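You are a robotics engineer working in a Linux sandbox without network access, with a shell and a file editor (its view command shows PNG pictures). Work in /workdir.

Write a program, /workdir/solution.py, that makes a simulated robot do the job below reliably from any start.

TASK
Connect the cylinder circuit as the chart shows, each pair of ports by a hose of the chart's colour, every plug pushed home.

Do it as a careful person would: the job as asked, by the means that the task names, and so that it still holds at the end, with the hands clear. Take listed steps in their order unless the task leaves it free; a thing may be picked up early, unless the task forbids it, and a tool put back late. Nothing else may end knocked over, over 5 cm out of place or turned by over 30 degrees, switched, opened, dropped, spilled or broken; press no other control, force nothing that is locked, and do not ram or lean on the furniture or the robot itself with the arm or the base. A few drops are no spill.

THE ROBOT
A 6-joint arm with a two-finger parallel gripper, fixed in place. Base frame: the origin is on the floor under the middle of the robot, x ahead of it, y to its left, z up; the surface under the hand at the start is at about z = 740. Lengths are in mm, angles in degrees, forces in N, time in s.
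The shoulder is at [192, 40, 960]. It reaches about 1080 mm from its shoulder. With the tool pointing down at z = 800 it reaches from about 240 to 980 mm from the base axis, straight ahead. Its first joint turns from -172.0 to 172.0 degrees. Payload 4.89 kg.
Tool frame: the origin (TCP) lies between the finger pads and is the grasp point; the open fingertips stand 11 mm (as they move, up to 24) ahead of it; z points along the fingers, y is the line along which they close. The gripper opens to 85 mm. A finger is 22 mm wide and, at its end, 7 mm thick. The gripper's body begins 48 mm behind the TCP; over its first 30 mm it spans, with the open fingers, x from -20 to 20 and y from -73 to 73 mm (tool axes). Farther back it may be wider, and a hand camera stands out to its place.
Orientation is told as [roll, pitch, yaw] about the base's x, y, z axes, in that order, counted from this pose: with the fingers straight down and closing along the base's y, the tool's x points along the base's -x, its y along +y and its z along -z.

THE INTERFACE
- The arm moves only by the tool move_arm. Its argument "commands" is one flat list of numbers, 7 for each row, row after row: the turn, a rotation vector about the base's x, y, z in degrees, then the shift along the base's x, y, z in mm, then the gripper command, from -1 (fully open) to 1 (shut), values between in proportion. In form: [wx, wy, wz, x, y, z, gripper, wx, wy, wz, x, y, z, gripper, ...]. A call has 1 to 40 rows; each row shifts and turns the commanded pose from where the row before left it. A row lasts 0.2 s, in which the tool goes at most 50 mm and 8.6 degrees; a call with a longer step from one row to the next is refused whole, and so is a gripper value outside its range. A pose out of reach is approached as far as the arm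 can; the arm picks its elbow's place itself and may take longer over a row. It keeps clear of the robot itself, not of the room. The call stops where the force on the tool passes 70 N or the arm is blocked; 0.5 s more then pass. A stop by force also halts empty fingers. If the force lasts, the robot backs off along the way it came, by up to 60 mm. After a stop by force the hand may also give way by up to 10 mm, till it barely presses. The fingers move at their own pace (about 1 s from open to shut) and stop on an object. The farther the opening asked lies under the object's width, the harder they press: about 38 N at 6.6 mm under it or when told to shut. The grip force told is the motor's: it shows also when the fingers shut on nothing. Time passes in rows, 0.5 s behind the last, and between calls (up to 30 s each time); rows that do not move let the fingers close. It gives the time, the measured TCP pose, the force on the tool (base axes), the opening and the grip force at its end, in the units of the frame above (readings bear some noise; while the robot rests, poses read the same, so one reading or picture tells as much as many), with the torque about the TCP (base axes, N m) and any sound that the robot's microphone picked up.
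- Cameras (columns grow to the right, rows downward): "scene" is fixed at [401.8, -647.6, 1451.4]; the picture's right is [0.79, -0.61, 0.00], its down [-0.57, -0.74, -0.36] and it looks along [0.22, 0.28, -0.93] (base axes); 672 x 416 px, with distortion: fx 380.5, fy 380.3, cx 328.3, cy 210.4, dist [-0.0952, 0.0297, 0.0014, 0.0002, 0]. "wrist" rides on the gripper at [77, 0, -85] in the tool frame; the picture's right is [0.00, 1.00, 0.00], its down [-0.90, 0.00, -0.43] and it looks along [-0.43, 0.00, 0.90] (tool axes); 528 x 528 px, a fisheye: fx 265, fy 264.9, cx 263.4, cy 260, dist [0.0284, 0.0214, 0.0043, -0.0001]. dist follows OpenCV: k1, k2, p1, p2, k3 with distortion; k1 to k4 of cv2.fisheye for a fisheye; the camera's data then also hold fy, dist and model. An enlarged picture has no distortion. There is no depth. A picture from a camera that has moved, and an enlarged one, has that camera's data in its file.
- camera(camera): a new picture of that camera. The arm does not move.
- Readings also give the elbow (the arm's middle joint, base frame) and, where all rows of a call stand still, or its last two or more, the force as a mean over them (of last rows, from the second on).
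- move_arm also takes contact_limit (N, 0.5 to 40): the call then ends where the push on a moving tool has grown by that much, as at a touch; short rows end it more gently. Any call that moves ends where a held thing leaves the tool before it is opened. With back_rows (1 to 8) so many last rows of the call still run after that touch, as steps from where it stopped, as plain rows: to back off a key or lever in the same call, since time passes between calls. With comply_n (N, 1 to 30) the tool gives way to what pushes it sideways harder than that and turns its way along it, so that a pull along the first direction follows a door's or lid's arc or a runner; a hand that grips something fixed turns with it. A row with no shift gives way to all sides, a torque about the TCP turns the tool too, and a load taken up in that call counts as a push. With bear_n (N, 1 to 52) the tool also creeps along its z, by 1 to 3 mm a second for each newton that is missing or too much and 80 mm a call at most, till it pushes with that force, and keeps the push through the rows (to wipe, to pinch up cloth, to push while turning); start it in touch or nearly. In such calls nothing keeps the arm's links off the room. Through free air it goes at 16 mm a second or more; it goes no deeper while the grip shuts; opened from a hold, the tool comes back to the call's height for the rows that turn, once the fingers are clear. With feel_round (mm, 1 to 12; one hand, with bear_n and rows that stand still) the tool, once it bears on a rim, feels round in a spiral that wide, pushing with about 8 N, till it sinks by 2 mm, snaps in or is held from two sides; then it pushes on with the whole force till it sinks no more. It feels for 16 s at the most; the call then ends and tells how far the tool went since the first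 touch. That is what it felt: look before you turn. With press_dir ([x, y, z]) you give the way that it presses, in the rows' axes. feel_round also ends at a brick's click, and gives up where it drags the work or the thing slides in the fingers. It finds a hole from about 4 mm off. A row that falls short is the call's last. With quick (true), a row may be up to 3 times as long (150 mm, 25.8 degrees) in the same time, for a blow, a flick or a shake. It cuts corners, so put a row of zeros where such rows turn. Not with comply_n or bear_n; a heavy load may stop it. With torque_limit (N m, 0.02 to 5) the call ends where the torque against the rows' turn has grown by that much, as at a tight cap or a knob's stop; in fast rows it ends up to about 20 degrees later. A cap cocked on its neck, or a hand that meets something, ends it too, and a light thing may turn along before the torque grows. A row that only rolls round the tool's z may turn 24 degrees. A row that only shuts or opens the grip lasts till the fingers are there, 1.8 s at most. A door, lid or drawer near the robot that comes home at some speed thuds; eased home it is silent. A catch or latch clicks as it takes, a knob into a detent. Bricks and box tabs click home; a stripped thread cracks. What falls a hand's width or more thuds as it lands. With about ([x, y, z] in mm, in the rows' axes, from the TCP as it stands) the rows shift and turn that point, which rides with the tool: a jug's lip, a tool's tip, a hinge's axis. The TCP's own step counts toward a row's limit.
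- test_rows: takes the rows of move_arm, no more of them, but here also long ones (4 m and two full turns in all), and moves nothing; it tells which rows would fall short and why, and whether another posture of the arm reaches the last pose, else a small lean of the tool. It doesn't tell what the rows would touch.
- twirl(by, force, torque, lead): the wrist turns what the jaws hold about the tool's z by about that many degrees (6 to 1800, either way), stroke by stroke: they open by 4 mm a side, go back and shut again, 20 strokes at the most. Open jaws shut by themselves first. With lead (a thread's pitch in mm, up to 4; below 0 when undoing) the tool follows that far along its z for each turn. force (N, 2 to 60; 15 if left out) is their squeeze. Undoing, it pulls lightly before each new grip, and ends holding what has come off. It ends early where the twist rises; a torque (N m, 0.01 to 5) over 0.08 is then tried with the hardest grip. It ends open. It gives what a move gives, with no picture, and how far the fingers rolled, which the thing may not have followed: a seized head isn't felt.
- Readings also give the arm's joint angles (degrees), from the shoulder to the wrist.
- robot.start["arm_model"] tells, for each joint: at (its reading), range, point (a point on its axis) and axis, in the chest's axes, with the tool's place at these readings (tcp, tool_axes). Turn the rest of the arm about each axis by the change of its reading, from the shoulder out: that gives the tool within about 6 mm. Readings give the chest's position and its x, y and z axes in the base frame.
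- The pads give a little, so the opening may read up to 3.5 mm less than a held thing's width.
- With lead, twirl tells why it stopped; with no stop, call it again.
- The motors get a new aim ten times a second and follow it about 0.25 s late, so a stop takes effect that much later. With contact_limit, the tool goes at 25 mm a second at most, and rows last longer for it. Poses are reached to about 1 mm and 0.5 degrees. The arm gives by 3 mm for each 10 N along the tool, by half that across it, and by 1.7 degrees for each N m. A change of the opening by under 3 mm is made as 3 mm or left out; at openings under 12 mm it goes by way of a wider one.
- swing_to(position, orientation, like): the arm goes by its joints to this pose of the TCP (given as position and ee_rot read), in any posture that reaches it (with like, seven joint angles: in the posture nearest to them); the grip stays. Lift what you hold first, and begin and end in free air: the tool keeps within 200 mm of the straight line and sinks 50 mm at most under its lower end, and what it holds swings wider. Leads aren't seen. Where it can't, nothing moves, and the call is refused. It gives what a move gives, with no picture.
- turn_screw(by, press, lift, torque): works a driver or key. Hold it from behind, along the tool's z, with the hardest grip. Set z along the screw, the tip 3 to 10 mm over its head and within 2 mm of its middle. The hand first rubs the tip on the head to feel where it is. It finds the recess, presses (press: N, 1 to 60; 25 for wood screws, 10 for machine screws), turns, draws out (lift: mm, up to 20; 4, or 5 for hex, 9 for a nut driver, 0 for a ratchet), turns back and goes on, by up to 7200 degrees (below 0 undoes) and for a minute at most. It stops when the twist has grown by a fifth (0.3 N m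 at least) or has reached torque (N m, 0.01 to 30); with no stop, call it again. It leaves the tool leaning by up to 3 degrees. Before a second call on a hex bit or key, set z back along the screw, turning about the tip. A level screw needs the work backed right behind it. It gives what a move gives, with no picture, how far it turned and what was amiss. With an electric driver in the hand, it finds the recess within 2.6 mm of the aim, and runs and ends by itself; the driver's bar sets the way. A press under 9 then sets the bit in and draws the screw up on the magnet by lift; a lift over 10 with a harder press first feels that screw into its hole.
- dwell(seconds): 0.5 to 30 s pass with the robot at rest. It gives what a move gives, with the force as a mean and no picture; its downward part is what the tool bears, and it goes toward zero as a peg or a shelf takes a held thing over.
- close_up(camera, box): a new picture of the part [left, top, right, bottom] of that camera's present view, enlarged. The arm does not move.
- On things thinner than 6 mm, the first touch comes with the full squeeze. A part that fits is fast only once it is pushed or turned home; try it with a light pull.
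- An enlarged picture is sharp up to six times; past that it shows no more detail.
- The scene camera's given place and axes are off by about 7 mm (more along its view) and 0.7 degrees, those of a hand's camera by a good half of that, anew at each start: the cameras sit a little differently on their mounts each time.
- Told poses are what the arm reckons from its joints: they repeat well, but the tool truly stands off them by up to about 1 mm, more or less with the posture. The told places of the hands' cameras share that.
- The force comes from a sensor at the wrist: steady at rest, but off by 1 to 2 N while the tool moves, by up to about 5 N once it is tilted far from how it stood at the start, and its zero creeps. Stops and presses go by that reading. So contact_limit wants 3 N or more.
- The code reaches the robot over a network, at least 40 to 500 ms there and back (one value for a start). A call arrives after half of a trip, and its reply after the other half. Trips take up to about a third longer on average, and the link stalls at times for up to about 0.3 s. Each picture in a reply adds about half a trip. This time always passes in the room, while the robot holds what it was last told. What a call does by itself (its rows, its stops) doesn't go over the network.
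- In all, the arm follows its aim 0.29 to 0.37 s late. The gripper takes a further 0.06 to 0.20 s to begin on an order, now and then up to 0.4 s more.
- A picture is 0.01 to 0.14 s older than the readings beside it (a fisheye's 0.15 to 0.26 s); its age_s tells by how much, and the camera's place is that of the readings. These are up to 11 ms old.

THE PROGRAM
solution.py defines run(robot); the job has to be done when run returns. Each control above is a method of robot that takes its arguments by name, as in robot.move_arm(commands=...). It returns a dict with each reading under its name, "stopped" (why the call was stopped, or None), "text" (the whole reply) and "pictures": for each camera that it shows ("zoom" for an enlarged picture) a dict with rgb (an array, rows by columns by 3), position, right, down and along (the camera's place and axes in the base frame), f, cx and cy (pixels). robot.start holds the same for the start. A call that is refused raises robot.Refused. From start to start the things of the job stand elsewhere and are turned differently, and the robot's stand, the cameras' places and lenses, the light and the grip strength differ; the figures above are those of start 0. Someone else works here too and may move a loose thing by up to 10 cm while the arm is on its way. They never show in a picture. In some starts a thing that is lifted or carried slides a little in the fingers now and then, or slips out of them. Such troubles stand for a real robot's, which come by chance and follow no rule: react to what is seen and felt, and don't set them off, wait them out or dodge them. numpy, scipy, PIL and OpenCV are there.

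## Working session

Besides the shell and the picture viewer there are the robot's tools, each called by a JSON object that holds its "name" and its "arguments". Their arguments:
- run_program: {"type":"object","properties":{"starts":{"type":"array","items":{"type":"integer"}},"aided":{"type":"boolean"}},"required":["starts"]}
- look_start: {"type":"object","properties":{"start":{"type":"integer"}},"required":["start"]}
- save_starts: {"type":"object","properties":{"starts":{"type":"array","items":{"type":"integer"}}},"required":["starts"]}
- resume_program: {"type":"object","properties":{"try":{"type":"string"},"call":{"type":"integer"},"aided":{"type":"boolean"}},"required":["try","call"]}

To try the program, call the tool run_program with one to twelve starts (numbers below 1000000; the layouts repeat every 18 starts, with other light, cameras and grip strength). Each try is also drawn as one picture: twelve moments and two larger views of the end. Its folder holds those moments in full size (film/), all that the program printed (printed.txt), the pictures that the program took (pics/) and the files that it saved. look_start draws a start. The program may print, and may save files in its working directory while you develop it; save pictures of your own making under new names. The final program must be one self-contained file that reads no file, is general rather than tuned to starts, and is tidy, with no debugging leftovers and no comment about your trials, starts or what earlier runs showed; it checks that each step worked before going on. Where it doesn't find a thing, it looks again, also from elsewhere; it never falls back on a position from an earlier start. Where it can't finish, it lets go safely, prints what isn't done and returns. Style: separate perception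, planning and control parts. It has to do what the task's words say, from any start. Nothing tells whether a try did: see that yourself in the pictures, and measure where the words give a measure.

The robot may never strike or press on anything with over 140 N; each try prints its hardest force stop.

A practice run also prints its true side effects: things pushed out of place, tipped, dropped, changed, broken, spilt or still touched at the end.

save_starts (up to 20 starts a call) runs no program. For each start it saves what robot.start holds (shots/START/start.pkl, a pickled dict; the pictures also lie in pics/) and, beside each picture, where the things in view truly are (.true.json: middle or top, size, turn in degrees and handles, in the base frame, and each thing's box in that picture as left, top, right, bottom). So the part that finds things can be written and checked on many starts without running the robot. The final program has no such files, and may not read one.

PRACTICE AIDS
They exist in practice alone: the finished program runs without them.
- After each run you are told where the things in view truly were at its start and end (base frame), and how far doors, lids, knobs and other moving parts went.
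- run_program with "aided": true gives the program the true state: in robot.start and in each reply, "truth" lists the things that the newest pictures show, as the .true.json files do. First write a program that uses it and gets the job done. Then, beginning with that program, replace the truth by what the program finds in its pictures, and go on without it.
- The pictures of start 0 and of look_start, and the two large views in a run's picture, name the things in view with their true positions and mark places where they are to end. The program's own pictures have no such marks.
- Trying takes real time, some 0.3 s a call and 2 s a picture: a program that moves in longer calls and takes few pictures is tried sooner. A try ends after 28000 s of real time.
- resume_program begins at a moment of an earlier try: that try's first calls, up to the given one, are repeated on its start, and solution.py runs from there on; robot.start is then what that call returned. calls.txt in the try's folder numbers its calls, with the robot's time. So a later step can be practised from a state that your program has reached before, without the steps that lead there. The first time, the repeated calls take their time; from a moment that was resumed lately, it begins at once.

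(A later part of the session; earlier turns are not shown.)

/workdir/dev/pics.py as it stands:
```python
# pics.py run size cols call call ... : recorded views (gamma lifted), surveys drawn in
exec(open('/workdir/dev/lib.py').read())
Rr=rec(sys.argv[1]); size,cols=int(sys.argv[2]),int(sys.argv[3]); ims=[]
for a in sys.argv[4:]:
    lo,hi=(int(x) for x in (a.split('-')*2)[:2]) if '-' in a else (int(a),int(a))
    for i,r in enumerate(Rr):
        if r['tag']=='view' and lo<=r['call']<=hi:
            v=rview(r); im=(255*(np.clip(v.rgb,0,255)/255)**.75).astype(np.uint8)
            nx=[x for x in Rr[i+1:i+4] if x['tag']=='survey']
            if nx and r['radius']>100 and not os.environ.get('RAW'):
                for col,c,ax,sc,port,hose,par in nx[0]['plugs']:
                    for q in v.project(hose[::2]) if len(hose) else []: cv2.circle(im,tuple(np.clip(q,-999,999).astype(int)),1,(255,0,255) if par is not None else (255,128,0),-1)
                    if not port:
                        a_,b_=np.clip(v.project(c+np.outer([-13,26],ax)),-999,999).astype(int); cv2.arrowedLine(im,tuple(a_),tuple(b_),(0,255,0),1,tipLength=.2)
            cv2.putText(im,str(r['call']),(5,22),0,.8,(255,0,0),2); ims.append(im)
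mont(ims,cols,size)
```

View /workdir/dev/o.png

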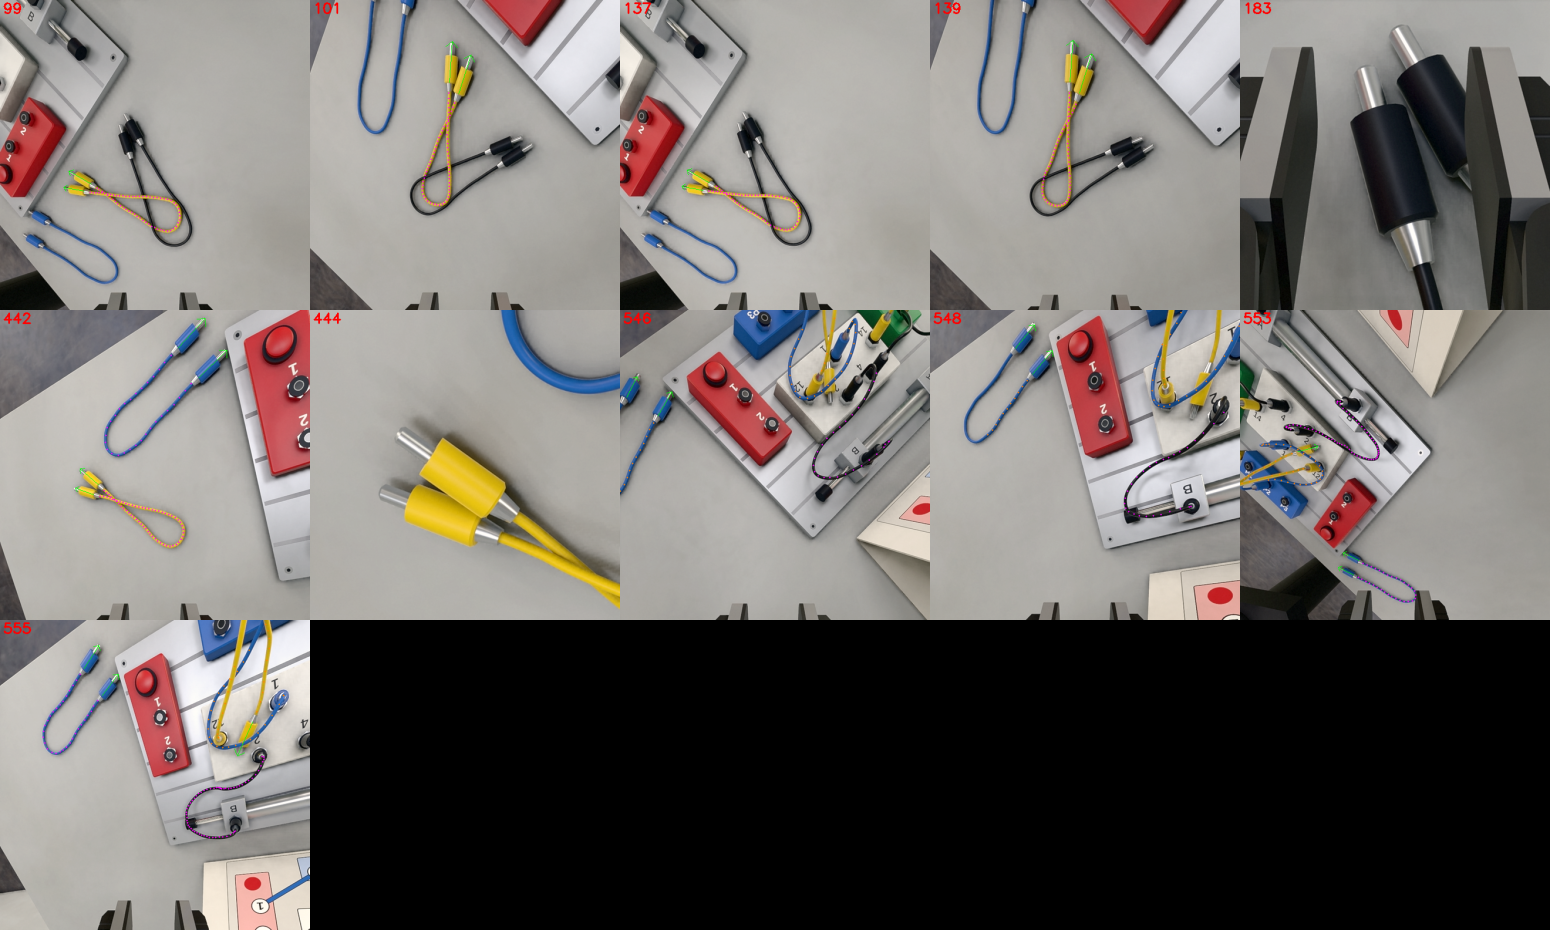

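```bash
cd /workdir && g() { dev/lg "$@" 130 | grep -vE "fit 3|held|review|loops|STEEP|HEIGHT"; }; echo 28; g 013_start28 135 385; echo 33; g 013_start33 130 200; g 013_start33 285 450 
```

```text
28
140 take lean 50 back 0 gap 27 cost 1 rpy [8 38 -117]
145 LAY B spot [292 148 -38] phi 4 side -95 rows 73 top 384
150 push B h -95 from [-1 0] 
164 survey [202 141 -20 ] bla[106 166 -39] h-24 e14 s0.46 L0.60>B
171 BY HOSE take lean 90 back 1 gap 27 cost 15 rpy [24 6 176]
176 STOP  12 stopped in row 20: the force on the tool changed by as much as was asked; the commanded po [3.5, 3.0, -1]
189 survey [39 198 -20 ] bla[108 140 -27] h-46 e-36 s0.44 L0.54>B
196 BY HOSE take lean 90 back 1 gap 27 cost 8 rpy [7 0 179]
201 STOP  12 stopped in row 16: the force on the tool changed by as much as was asked; the commanded po [5.2, 4.3, -0]
214 survey [51 179 -20 ] bla[114 143 -30] h-64 e-7 s0.45 L0.33>B
222 take lean 50 back 0 gap 27 cost 9 rpy [17 22 -22]
229 SETBACK there is no way to carry the plug
234 LAY ANEW
237 take lean 40 back 0 gap 27 cost 0 rpy [0 -40 -120]
241 HEARD pop
242 LAY B spot [292 148 -38] phi 4 side -115 rows 58 top 373
248 push B h -115 from [-1 -1] 
262 survey [202 141 -20 ] bla[130 171 -40] h158 e-3 s0.48 L0.55>B
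269 BY HOSE take lean 90 back 0 gap 27 cost 9 rpy [0 -0 145]
276 PUT DOWN at [259 140 -39]
285 survey [183 136 -20 ] bla[241 200 -42] h107 e0 s0.61
285 SETBACK the other end of the black hose is not found
286 ===== ('P2', 'valve 1', 'blue')
292 survey [-321 78 -43 ] blu[-262 48 -40] h-9 e-1 s0.76 L0.89|blu[-255 91 -40] h-8 e-2 s0.74 L0.89|blu[-300 -96 -39] h11 e-17 s0.
300 take lean 40 back 0 gap 27 cost 0 rpy [0 50 36]
305 LAY valve 1 spot [-203 96 -38] phi 154 side 14 rows 69 top 382
311 push valve 1 h 14 from [1 -0] 
324 survey [-122 57 -20 ] blu[-200 40 -35] h122 e-30 s0.74 L0.81>valve 1
332 take lean 40 back 0 gap 27 cost 1 rpy [14 25 178 ]
340 push P2 h -165 from [-1 0] 
347 STOP  5 stopped in row 2 [-2.2, -1.3, -4]
347 SHED [-2 -1 -4]
350 STOP  5 stopped in row 3 [-0.8, -0.9, -3]
350 SHED [-0 -0 -3]
353 STOP  25 stopped in row 4 [-1.4, -1.8, -8]
353 SHED [-1 -1 -8]
356 STOP  12 stopped in row 1 [-0.9, -1.6, -5]
359 STOP  12 stopped in row 1 [-1.1, -0.8, -6]
362 STOP  12 stopped in row 1 [-1.3, -1.8, -6]
364 ===== ('green 2', 'valve 14', 'yellow')
365 STOP  12 stopped in row 1 [-1.1, -1.6, -6]
368 STOP  12 stopped in row 1 [-1.1, -1.9, -7]
371 STOP  12 stopped in row 1 [-1.1, -1.9, -6]
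373 survey [-321 -11 -41] 
373 SETBACK the yellow hose is not where it was
374 STOP  5 stopped in row 2 [-1.0, -1.8, -6]
375 STOP  5 stopped in row 1 [-0.2, -1.8, -6]
375 SHED [-0 -1 -6]
378 STOP  5 stopped in row 2 [-0.6, -0.5, -2]
378 SHED [-0 -0 -2]
381 STOP  25 stopped in row 3 [-1.1, -1.4, -8]
381 SHED [-1 -1 -8]
384 STOP  12 stopped in row 1 [-0.7, -1.3, -6]
33
131 take lean 40 back 0 gap 27 cost 0 rpy [-0 50 -166]
136 LAY B spot [292 111 -38] phi -4 side -124 rows 73 top 382
141 push B h -124 from [1 0] 
156 survey [202 118 -20 ] bla[128 169 -39] h-30 e15 s0.52 L0.55>B
163 BY HOSE take lean 90 back 1 gap 27 cost 12 rpy [13 1 -179]
168 STOP  12 stopped in row 15: the force on the tool changed by as much as was asked; the commanded po [2.7, 3.4, -1]
181 survey [69 204 -20 ] bla[116 211 -38] h11 e-26 s0.50 L0.79>B
188 BY HOSE take lean 90 back 1 gap 27 cost 10 rpy [-0 0 -58]
195 PUT DOWN at [259 160 -39]
288 survey [-331 -124 -43] blu[-266 -142 -41] h1 e0 s0.78 L0.90|blu[-268 -98 -41] h2 e0 s0.76 L0.90|blu[-300 41 -40] h9 e6 s0.59
295 take lean 40 back 0 gap 27 cost 0 rpy [0 50 47]
300 LAY valve 1 spot [203 95 -38] phi 25 side -134 rows 82 top 381
305 push valve 1 h -134 from [1 0] 
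318 survey [122 57 -20 ] blu[241 -70 -41] h-173 e-2 s0.75 L0.47|blu[131 81 -29] h-2 e0 s0.75 L0.91>valve 1|blu[245 -113 -41] h-177
326 take lean 90 back 0 gap 27 cost 0 rpy [0 -0 42]
333 PUT DOWN at [-219 79 -39]
342 survey [-131 48 -20 ] blu[-199 78 -39] h80 e7 s0.67 L0.79>valve 1|blu[-310 84 -41] h9 e8 s0.44 L0.35|blu[-301 41 -41 ] h12 e-1
349 BY HOSE take lean 90 back 1 gap 27 cost 9 rpy [-14 0 -5]
356 PUT DOWN at [-220 79 -39]
365 survey [-132 47 -20 ] blu[-301 41 -41] h11 e10 s0.77 L0.48|blu[-309 84 -41] h9 e6 s0.76 L0.48|blu[-198 34 -40] h-83 e6 s0.67 L
372 BY HOSE take lean 90 back 1 gap 27 cost 8 rpy [0 0 37]
377 STOP  12 stopped in row 29: the force on the tool changed by as much as was asked; the commanded po [-7.1, -3.5, 0]
384 LAY ANEW
387 take lean 35 back 0 gap 27 cost 0 rpy [0 -35 5]
391 HEARD pop
392 LAY valve 1 spot [203 95 -38] phi 25 side -134 rows 64 top 374
398 push valve 1 h -135 from [-1 1] 
414 survey [122 57 -20 ] blu[241 -70 -41] h-174 e-1 s0.75 L0.45|blu[130 74 -28] h119 e2 s0.72 L0.86>valve 1|blu[245 -113 -41] h-17
422 take lean 70 back 0 gap 27 cost 2 rpy [-7 20 161]
424 STOP  4 stopped in row 7 [-0.9, 0.5, 1]
424 SETBACK something is in the fingers' way
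433 survey [99 33 -20 ] blu[131 72 -28] h116 e-3 s0.70 L0.80>valve 1|blu[242 -70 -41] h-175 e0 s0.63 L0.42|blu[246 -114 -41] h-175
441 take lean 70 back 0 gap 27 cost 2 rpy [0 20 162]
448 PUT DOWN at [220 79 -38]
```

```bash
cd /workdir && python3 dev/pics.py 013_start28 310 5 163-165 188-190 261-263 283 285 366; cp dev/o.png dev/o1.png;  python3 dev/pics.py 013_start33 310 5 155-157 314-316 341-343 364-366; cp dev/o.png dev/o2.png; python3 dev/pics.py 013_start25 310 5 133-135;  python3 -c "
import cv2,numpy as np
cv2.imwrite('dev/o.png',np.vstack([cv2.imread('dev/%s.png'%n) for n in ('o1','o2','o')]))"
```

```text
(no output)
```

View /workdir/dev/o.png

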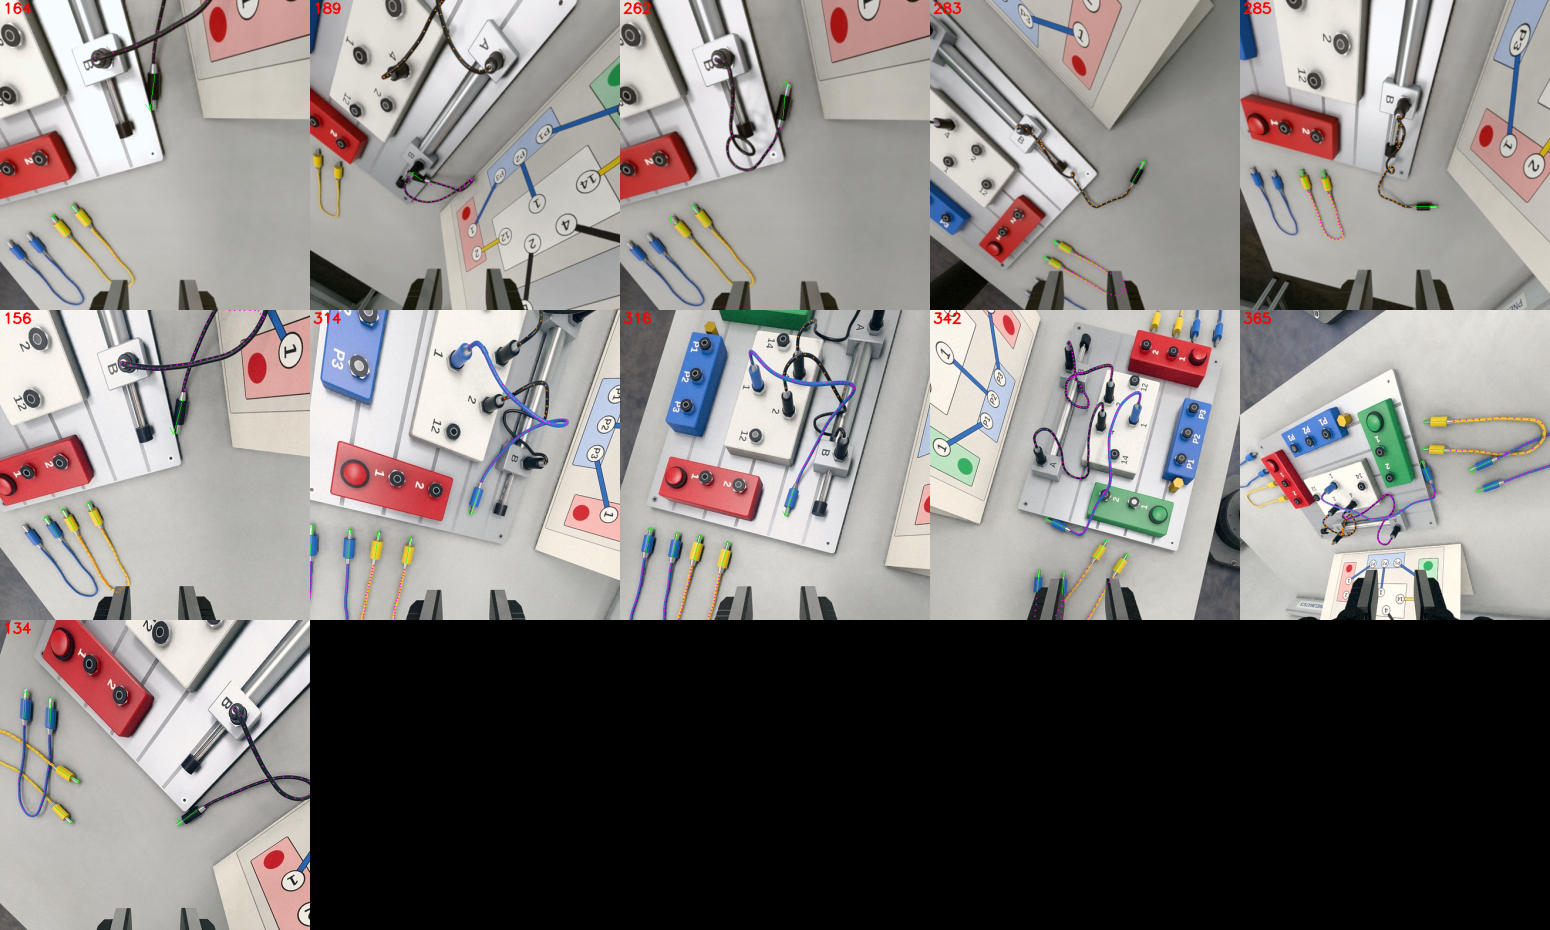

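```bash
cd /workdir && wc -l src/* dev/*.py && ls runs* 2>/dev/null | head -30; ls
```

```text
   169 src/10_base.py
   142 src/15_world.py
   195 src/20_view.py
   267 src/25_detect.py
    82 src/27_hand.py
   505 src/30_plan.py
   244 src/40_control.py
   142 src/45_eyes.py
   319 src/50_job.py
    58 dev/ba.py
    63 dev/base.py
     8 dev/build.py
    45 dev/collect.py
    93 dev/debug.py
    87 dev/dry.py
     9 dev/ed.py
     7 dev/ends.py
    28 dev/exp.py
    37 dev/lib.py
    14 dev/m.py
    16 dev/mont.py
    59 dev/old_hand.py
    16 dev/pics.py
    34 dev/rect.py
    15 dev/t_case.py
    21 dev/t_det.py
    26 dev/t_fit.py
     8 dev/t_fit2.py
    25 dev/t_flop.py
    13 dev/t_held.py
     9 dev/t_held2.py
    16 dev/t_land.py
    22 dev/t_lay.py
    10 dev/t_loops.py
    17 dev/t_moved.py
    19 dev/t_push.py
     9 dev/t_seat.py
     8 dev/t_spot.py
    19 dev/t_sur.py
    16 dev/t_truth.py
    22 dev/x_edge.py
    22 dev/x_lay.py
     7 dev/x_tug.py
  2943 total
002_start1
003_start0
004_start0
005_start0
006_start0
007_start0
007_start1
007_start12
007_start17
007_start2
007_start4
007_start7
007_start8
008_start0
009_start0
009_start1
009_start12
009_start2
010_start1
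010_start12
010_start17
010_start2
010_start4
010_start7
011_start2
012_start0
012_start12
012_start14
012_start17
012_start2
dev
pics
runs
shots
solution.py
src
start0
```

```bash
cd /workdir && cat src/0* src/1*
```

```text
"""Plumb a pneumatic training board as its chart shows.

A plug lies flat and has to go in upright, so the hand takes it leaning over the
hose, pitches through a right angle and pushes it home leaning the other way.

Parts: models of kit and robot, perception, planning, control, and the job itself.
Lengths are in mm, angles in degrees, forces in N.
"""
import itertools
from collections import Counter
from dataclasses import dataclass, field, replace

import cv2
import numpy as np
from scipy import ndimage
from scipy.optimize import least_squares, linear_sum_assignment
from scipy.spatial import cKDTree
from scipy.spatial.transform import Rotation

# =============================================================================
# Models of the kit and the robot
# =============================================================================

# Board frame: origin on the mouth of valve port 1, u from the green to the red
# valve, v towards the cylinder, w up.
PORTS = {
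    "P1": (-46, -92), "P2": (0, -92), "P3": (46, -92),
    "green 1": (-138, -35), "green 2": (-138, 13), "red 1": (138, -35), "red 2": (138, 13),
    "valve 1": (0, 0), "valve 14": (-68, 16), "valve 12": (68, 16),
    "valve 4": (-26, 50), "valve 2": (26, 50), "A": (-108, 130), "B": (68, 130),
}
BLOCKS = {  # u from, u to, v from, v to, w of the top
    "plate": (-190, 190, -133, 157, -37),
    "green": (-175, -121, -102, 33, -12), "red": (121, 175, -102, 33, -12),
    "blue": (-69, 69, -124, -77, -12), "valve": (-86, 86, -28, 67, -12),
    "rear cap": (-125, -91, 100, 144, -12), "front cap": (51, 85, 100, 144, -12),
    "barrel": (-91, 51, 111, 133, -13), "rod": (85, 127, 117, 127, -19),
    "knob": (127, 149, 112, 132, -14), "inlet": (-92, -69, -110, -90, -14),
}
BUTTONS = ((-148, -80), (148, -80))
BUTTON_RADIUS, BUTTON_TOP = 17, -2
COLLAR_RADIUS, RING_RADIUS = 10.5, 3.7
PORT_HEIGHT = 48.2            # port mouths over the table
TABLE_GUESS = 740.0

# A plug is placed by the middle of its coloured body; its axis points to the tip.
BODY_RADIUS, BODY_HALF = 7.0, 13.0
TIP_RADIUS, TIP_END, CONE_END = 3.0, 26.0, 21.0
HOSE_RADIUS, HOSE_LENGTH = 2.0, 305.0
SEATED = 13.0                     # a plug that is home: its centre over the port's mouth
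HOME_DEPTH = TIP_END - SEATED     # and its tip under the mouth
COLOURS = ("blue", "yellow", "black")

UP = np.array([0.0, 0.0, 1.0])
TOOL_DOWN = np.diag([-1.0, 1.0, -1.0])
CAMERA_AT = np.array([77.0, 0.0, -85.0])
FULL_GAP = 85.0


def unit(v):
    v = np.asarray(v, float)
    return v / np.maximum(np.linalg.norm(v, axis=-1, keepdims=True), 1e-9)


def wrap(angle):
    return (angle + 180.0) % 360.0 - 180.0


def heading(v):
    return np.degrees(np.arctan2(v[..., 1], v[..., 0]))


def level(angle):
    """Horizontal unit vector(s) of a heading."""
    a = np.radians(angle)
    return np.stack([np.cos(a), np.sin(a), np.zeros_like(a)], -1)


def turn(axis, angle):
    return Rotation.from_rotvec(unit(axis) * angle, degrees=True).as_matrix()


def tool_rotation(angles):
    """Tool axes (columns) for [roll, pitch, yaw]; takes a stack of them as well."""
    return Rotation.from_euler("xyz", angles, degrees=True).as_matrix() @ TOOL_DOWN


def tool_angles(rot):
    return Rotation.from_matrix(rot @ TOOL_DOWN).as_euler("xyz", degrees=True)


def lattice(*axes):
    """All combinations of the given coordinates, one per row."""
    return np.stack(np.meshgrid(*axes, indexing="ij"), -1).reshape(-1, len(axes)).astype(float)


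def ramp(x, low, high):
    return np.clip((x - low) / (high - low), 0.0, 1.0).astype(np.float32)


@dataclass
class Frame:
    """A level frame: an origin and the heading of its first axis."""
    origin: np.ndarray
    yaw: float

    @property
    def axes(self):
        return turn(UP, self.yaw)

    def world(self, local):
        return np.asarray(local, float) @ self.axes.T + self.origin

    def local(self, world):
        return (np.asarray(world, float) - self.origin) @ self.axes


class Board(Frame):
    @property
    def table(self):
        return self.origin[2] - PORT_HEIGHT

    def port(self, name):
        return self.world((*PORTS[name], 0))


class Kinematics:
    """Closed-form joint angles of the six-joint arm in its elbow-up, wrist-up posture."""

    def __init__(self, start):
        model = start["arm_model"]
        point, axis = np.array(model["point"], float), np.array(model["axis"], float)
        side = axis[1]

        def in_plane(v):
            return np.linalg.norm(v - (v @ side) * side)

        self.base = np.array(start["chest position"], float) + point[0]
        self.upper, self.fore = in_plane(point[3] - point[1]), in_plane(point[4] - point[3])
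        self.offset = (point[5] - point[0]) @ side
        self.link = abs((point[6] - point[5]) @ axis[5])
        self.tool = (np.array(model["tcp"]) - point[5]) @ axis[6]
        self.limits = np.array(model["range"], float)[[0, 1, 3, 4, 5, 6]]

    def solve(self, pos, rot):
        """Joint angles, whether they are usable, and points on the links, for stacks of poses."""
        z = rot[..., 2]
        wrist = pos - self.tool * z - self.base
        reach = np.maximum(np.hypot(wrist[..., 0], wrist[..., 1]), 1e-6)
        q1 = heading(wrist) - np.degrees(np.arcsin(np.clip(self.offset / reach, -1, 1)))
        out, side = level(q1), level(q1 + 90)
        pitch = np.arctan2(-np.sum(z * out, -1), -z[..., 2])
        link = np.cos(pitch)[..., None] * out - np.sin(pitch)[..., None] * UP
        joint4 = wrist - self.link * link
        a, b = np.sum(joint4 * out, -1), joint4[..., 2]
        cos3 = (a * a + b * b - self.upper ** 2 - self.fore ** 2) / (2 * self.upper * self.fore)
        q3 = np.arccos(np.clip(cos3, -1, 1))
        q2 = np.arctan2(a, b) - np.arctan2(self.fore * np.sin(q3), self.upper + self.fore * np.cos(q3))
        q5 = np.arccos(np.clip(np.sum(z * side, -1), -1, 1))
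        q6 = np.arctan2(np.sum(rot[..., 0] * np.cross(link, z), -1), -np.sum(rot[..., 0] * link, -1))
        q = np.stack([wrap(q1)] + [np.degrees(x) for x in (q2, q3, q2 + q3 - pitch, q5, q6)], -1)
        margin = np.array([5, 3, 12, 5, 5, 3])
        ok = np.all((q > self.limits[:, 0] + margin) & (q < self.limits[:, 1] - margin), -1)
        ok &= (reach > self.offset + 110) & (q[..., 4] > 18) & (q[..., 4] < 162)
        forearm = joint4 - self.offset * side
        elbow = self.upper * (np.sin(q2)[..., None] * out + np.cos(q2)[..., None] * UP)
        links = np.stack([wrist, wrist - 45 * z, joint4, forearm, 0.7 * forearm + 0.3 * elbow], -2)
        return q, ok, links + self.base


CHART_HALF_WIDTH, CHART_SLOPE, CHART_TILT = 212.0, 306.0, 60.0
CHART_SCALE, CHART_ORIGIN = 0.9, 130.3    # of the drawn board; valve port 1 from the card's foot


class Chart(Frame):
    """The tent card; its origin is the middle of its front foot."""
    links = ()                        # the hoses that it shows: port, port, colour

    def drawn(self, u, v):
        """Where the card shows a place of the board."""
        rise = CHART_ORIGIN + CHART_SCALE * v
        tilt = np.radians(CHART_TILT)
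        return self.world((CHART_SCALE * u, rise * np.cos(tilt), rise * np.sin(tilt)))


@dataclass(eq=False)
class Plug:
    colour: str
    centre: np.ndarray
    axis: np.ndarray
    score: float = 1.0
    port: str = None                  # where it is seated
    partner: "Plug" = field(default=None, repr=False)
    hose: np.ndarray = field(default=None, repr=False)   # points from its rear onwards
    sureness: float = 0.0             # that the hose ends at the partner

    def at(self, along):
        return self.centre + np.multiply.outer(along, self.axis)


def clutter_of(plugs, but=None):
    """Hoses and loose plugs as rows of x, y, z, radius. The hose right behind plug `but` is left out."""
    rows = []
    for plug in plugs:
        if plug.hose is not None and len(plug.hose):
            hose = plug.hose
            if but is not None and but in (plug, plug.partner):
                hose = hose[np.linalg.norm(hose - but.centre, axis=1) > 45]
            rows.append(np.c_[hose, np.full(len(hose), HOSE_RADIUS)])
        if plug is not but and plug.port is None:
            along = np.arange(-20, 25, 4.0)
            rows.append(np.c_[plug.at(along), np.interp(along, (-20, -8, 8, 16), (3, BODY_RADIUS, BODY_RADIUS, 3))])
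    return merged(rows)


def merged(clutters):
    rows = np.concatenate([np.zeros((0, 4)), *clutters])
    return rows[np.unique(np.rint(rows / (4, 4, 4, 1)), axis=0, return_index=True)[1]]


def off_clutter(points, clutter):
    """Distances to the nearest clutter, in as many dimensions as the points have."""
    size = points.shape[-1]
    return cKDTree(clutter[:, :size]).query(points)[0] if len(clutter) else np.full(points.shape[:-1], np.inf)


class Terrain:
    """Heights of everything rigid: table, board, chart and seated plugs."""
    STEP, U0, V0 = 2.0, -760.0, -300.0
    WALL, TABLE_HALF = 470.0, 560.0
    LOOP_TOP, LOOP_REACH = 228.0, 230.0    # of a seated plug's hose: over the table, and from its port

    def __init__(self, board, front_edge, chart=None):
        self.board, self.front_edge, self.chart = board, front_edge, chart
        self.seated = {}              # port -> colour
        self.maps = {}

    def seat(self, port, colour):
        if colour is None:
            self.seated.pop(port, None)
        else:
            self.seated[port] = colour
        self.maps = {}

    def seated_plug(self, port):
        return Plug(self.seated[port], self.board.port(port) + SEATED * UP, -UP, port=port)

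    def build(self, margin):
        u, v = np.meshgrid(np.arange(self.U0, -self.U0, self.STEP), np.arange(self.V0, 600, self.STEP),
                           indexing="ij")
        w = np.full(u.shape, -PORT_HEIGHT, np.float32)
        for u0, u1, v0, v1, top in BLOCKS.values():
            inside = (u > u0 - margin) & (u < u1 + margin) & (v > v0 - margin) & (v < v1 + margin)
            w[inside] = np.maximum(w[inside], top)
        discs = [(at, BUTTON_RADIUS, BUTTON_TOP + 3) for at in BUTTONS]
        discs += [(at, COLLAR_RADIUS, 0) for at in PORTS.values()]
        discs += [(PORTS[port], BODY_RADIUS, SEATED + CONE_END + 3) for port in self.seated]
        for (cu, cv), radius, top in discs:
            inside = np.hypot(u - cu, v - cv) < radius + margin
            w[inside] = np.maximum(w[inside], top)
        if self.chart is not None:
            card = self.chart.local(self.board.world(np.stack([u, v, 0 * u], -1)))
            tilt, keep = np.radians(CHART_TILT), margin + 10 if margin else 0
            slope = np.minimum((card[..., 1] + keep) * np.tan(tilt), CHART_SLOPE * np.sin(tilt) + keep)
            beside = np.abs(card[..., 0]) > CHART_HALF_WIDTH + keep
            w = np.maximum(w, np.where(beside, 0, slope) - PORT_HEIGHT)
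        w[v > self.WALL] = 2000
        return (w + self.board.origin[2]).astype(np.float32)

    def height(self, points, margin=0.0):
        """The top of what stands at the points' places, widened by a margin."""
        if margin not in self.maps:
            self.maps[margin] = self.build(margin)
        grid, local = self.maps[margin], self.board.local(points)
        i = np.clip(np.rint((local[..., 0] - self.U0) / self.STEP).astype(int), 0, grid.shape[0] - 1)
        j = np.clip(np.rint((local[..., 1] - self.V0) / self.STEP).astype(int), 0, grid.shape[1] - 1)
        return grid[i, j]

    def canopy(self, points):
        """The height up to which the seated plugs' hoses may stand."""
        nearest = np.full(points.shape[:-1], self.LOOP_REACH)
        for port in self.seated:
            nearest = np.minimum(nearest, np.linalg.norm((points - self.board.port(port))[..., :2], axis=-1))
        return self.board.table + self.LOOP_TOP * np.sqrt(1 - (nearest / self.LOOP_REACH) ** 2)

    def distances(self, origin, rays):
        """How far rays run before they meet one of the board's blocks."""
        start, steps = self.board.local(origin), (1 / (rays @ self.board.axes + 1e-9)).astype(np.float32)
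        nearest = np.full(len(rays), 5000, np.float32)
        for u0, u1, v0, v1, top in BLOCKS.values():
            a, b = ((corner - start).astype(np.float32) * steps for corner in ((u0, v0, -PORT_HEIGHT), (u1, v1, top)))
            enter, leave = np.minimum(a, b).max(1), np.maximum(a, b).min(1)
            nearest = np.where((enter < leave) & (enter > 0), np.minimum(nearest, enter), nearest)
        return nearest

    def from_edge(self, points):
        """Distance from the table's front edge, positive on the table."""
        local = self.board.local(points)
        return local[..., 1] - self.front_edge[0] - self.front_edge[1] * local[..., 0]


def hand_boxes(gap):
    """The hand as boxes in the tool frame: x from, x to, y from, y to, z from, z to."""
    g = gap / 2
    tip = 24 - 13 * (gap / FULL_GAP) ** 2.5
    finger = [(-11, 11, g, g + 7.5, tip - 38, tip), (-11, 11, g + 7, g + 14, tip - 40, tip - 6),
              (-19, 19, g + 3, min(g + 34, 70), -48, tip - 37), (-20, 20, g + 20, min(g + 56, 73), -72, -38)]
    mirrored = [(x0, x1, -y1, -y0, z0, z1) for x0, x1, y0, y1, z0, z1 in finger]
    body = [(-20, 20, -42, 42, -98, -48), (-55, -32, -17, 17, -118, -79), (37, 70, -6, 6, -123, -99)]
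    return np.array(finger + mirrored + body, float)
cat: 'src/0*': No such file or directory
```

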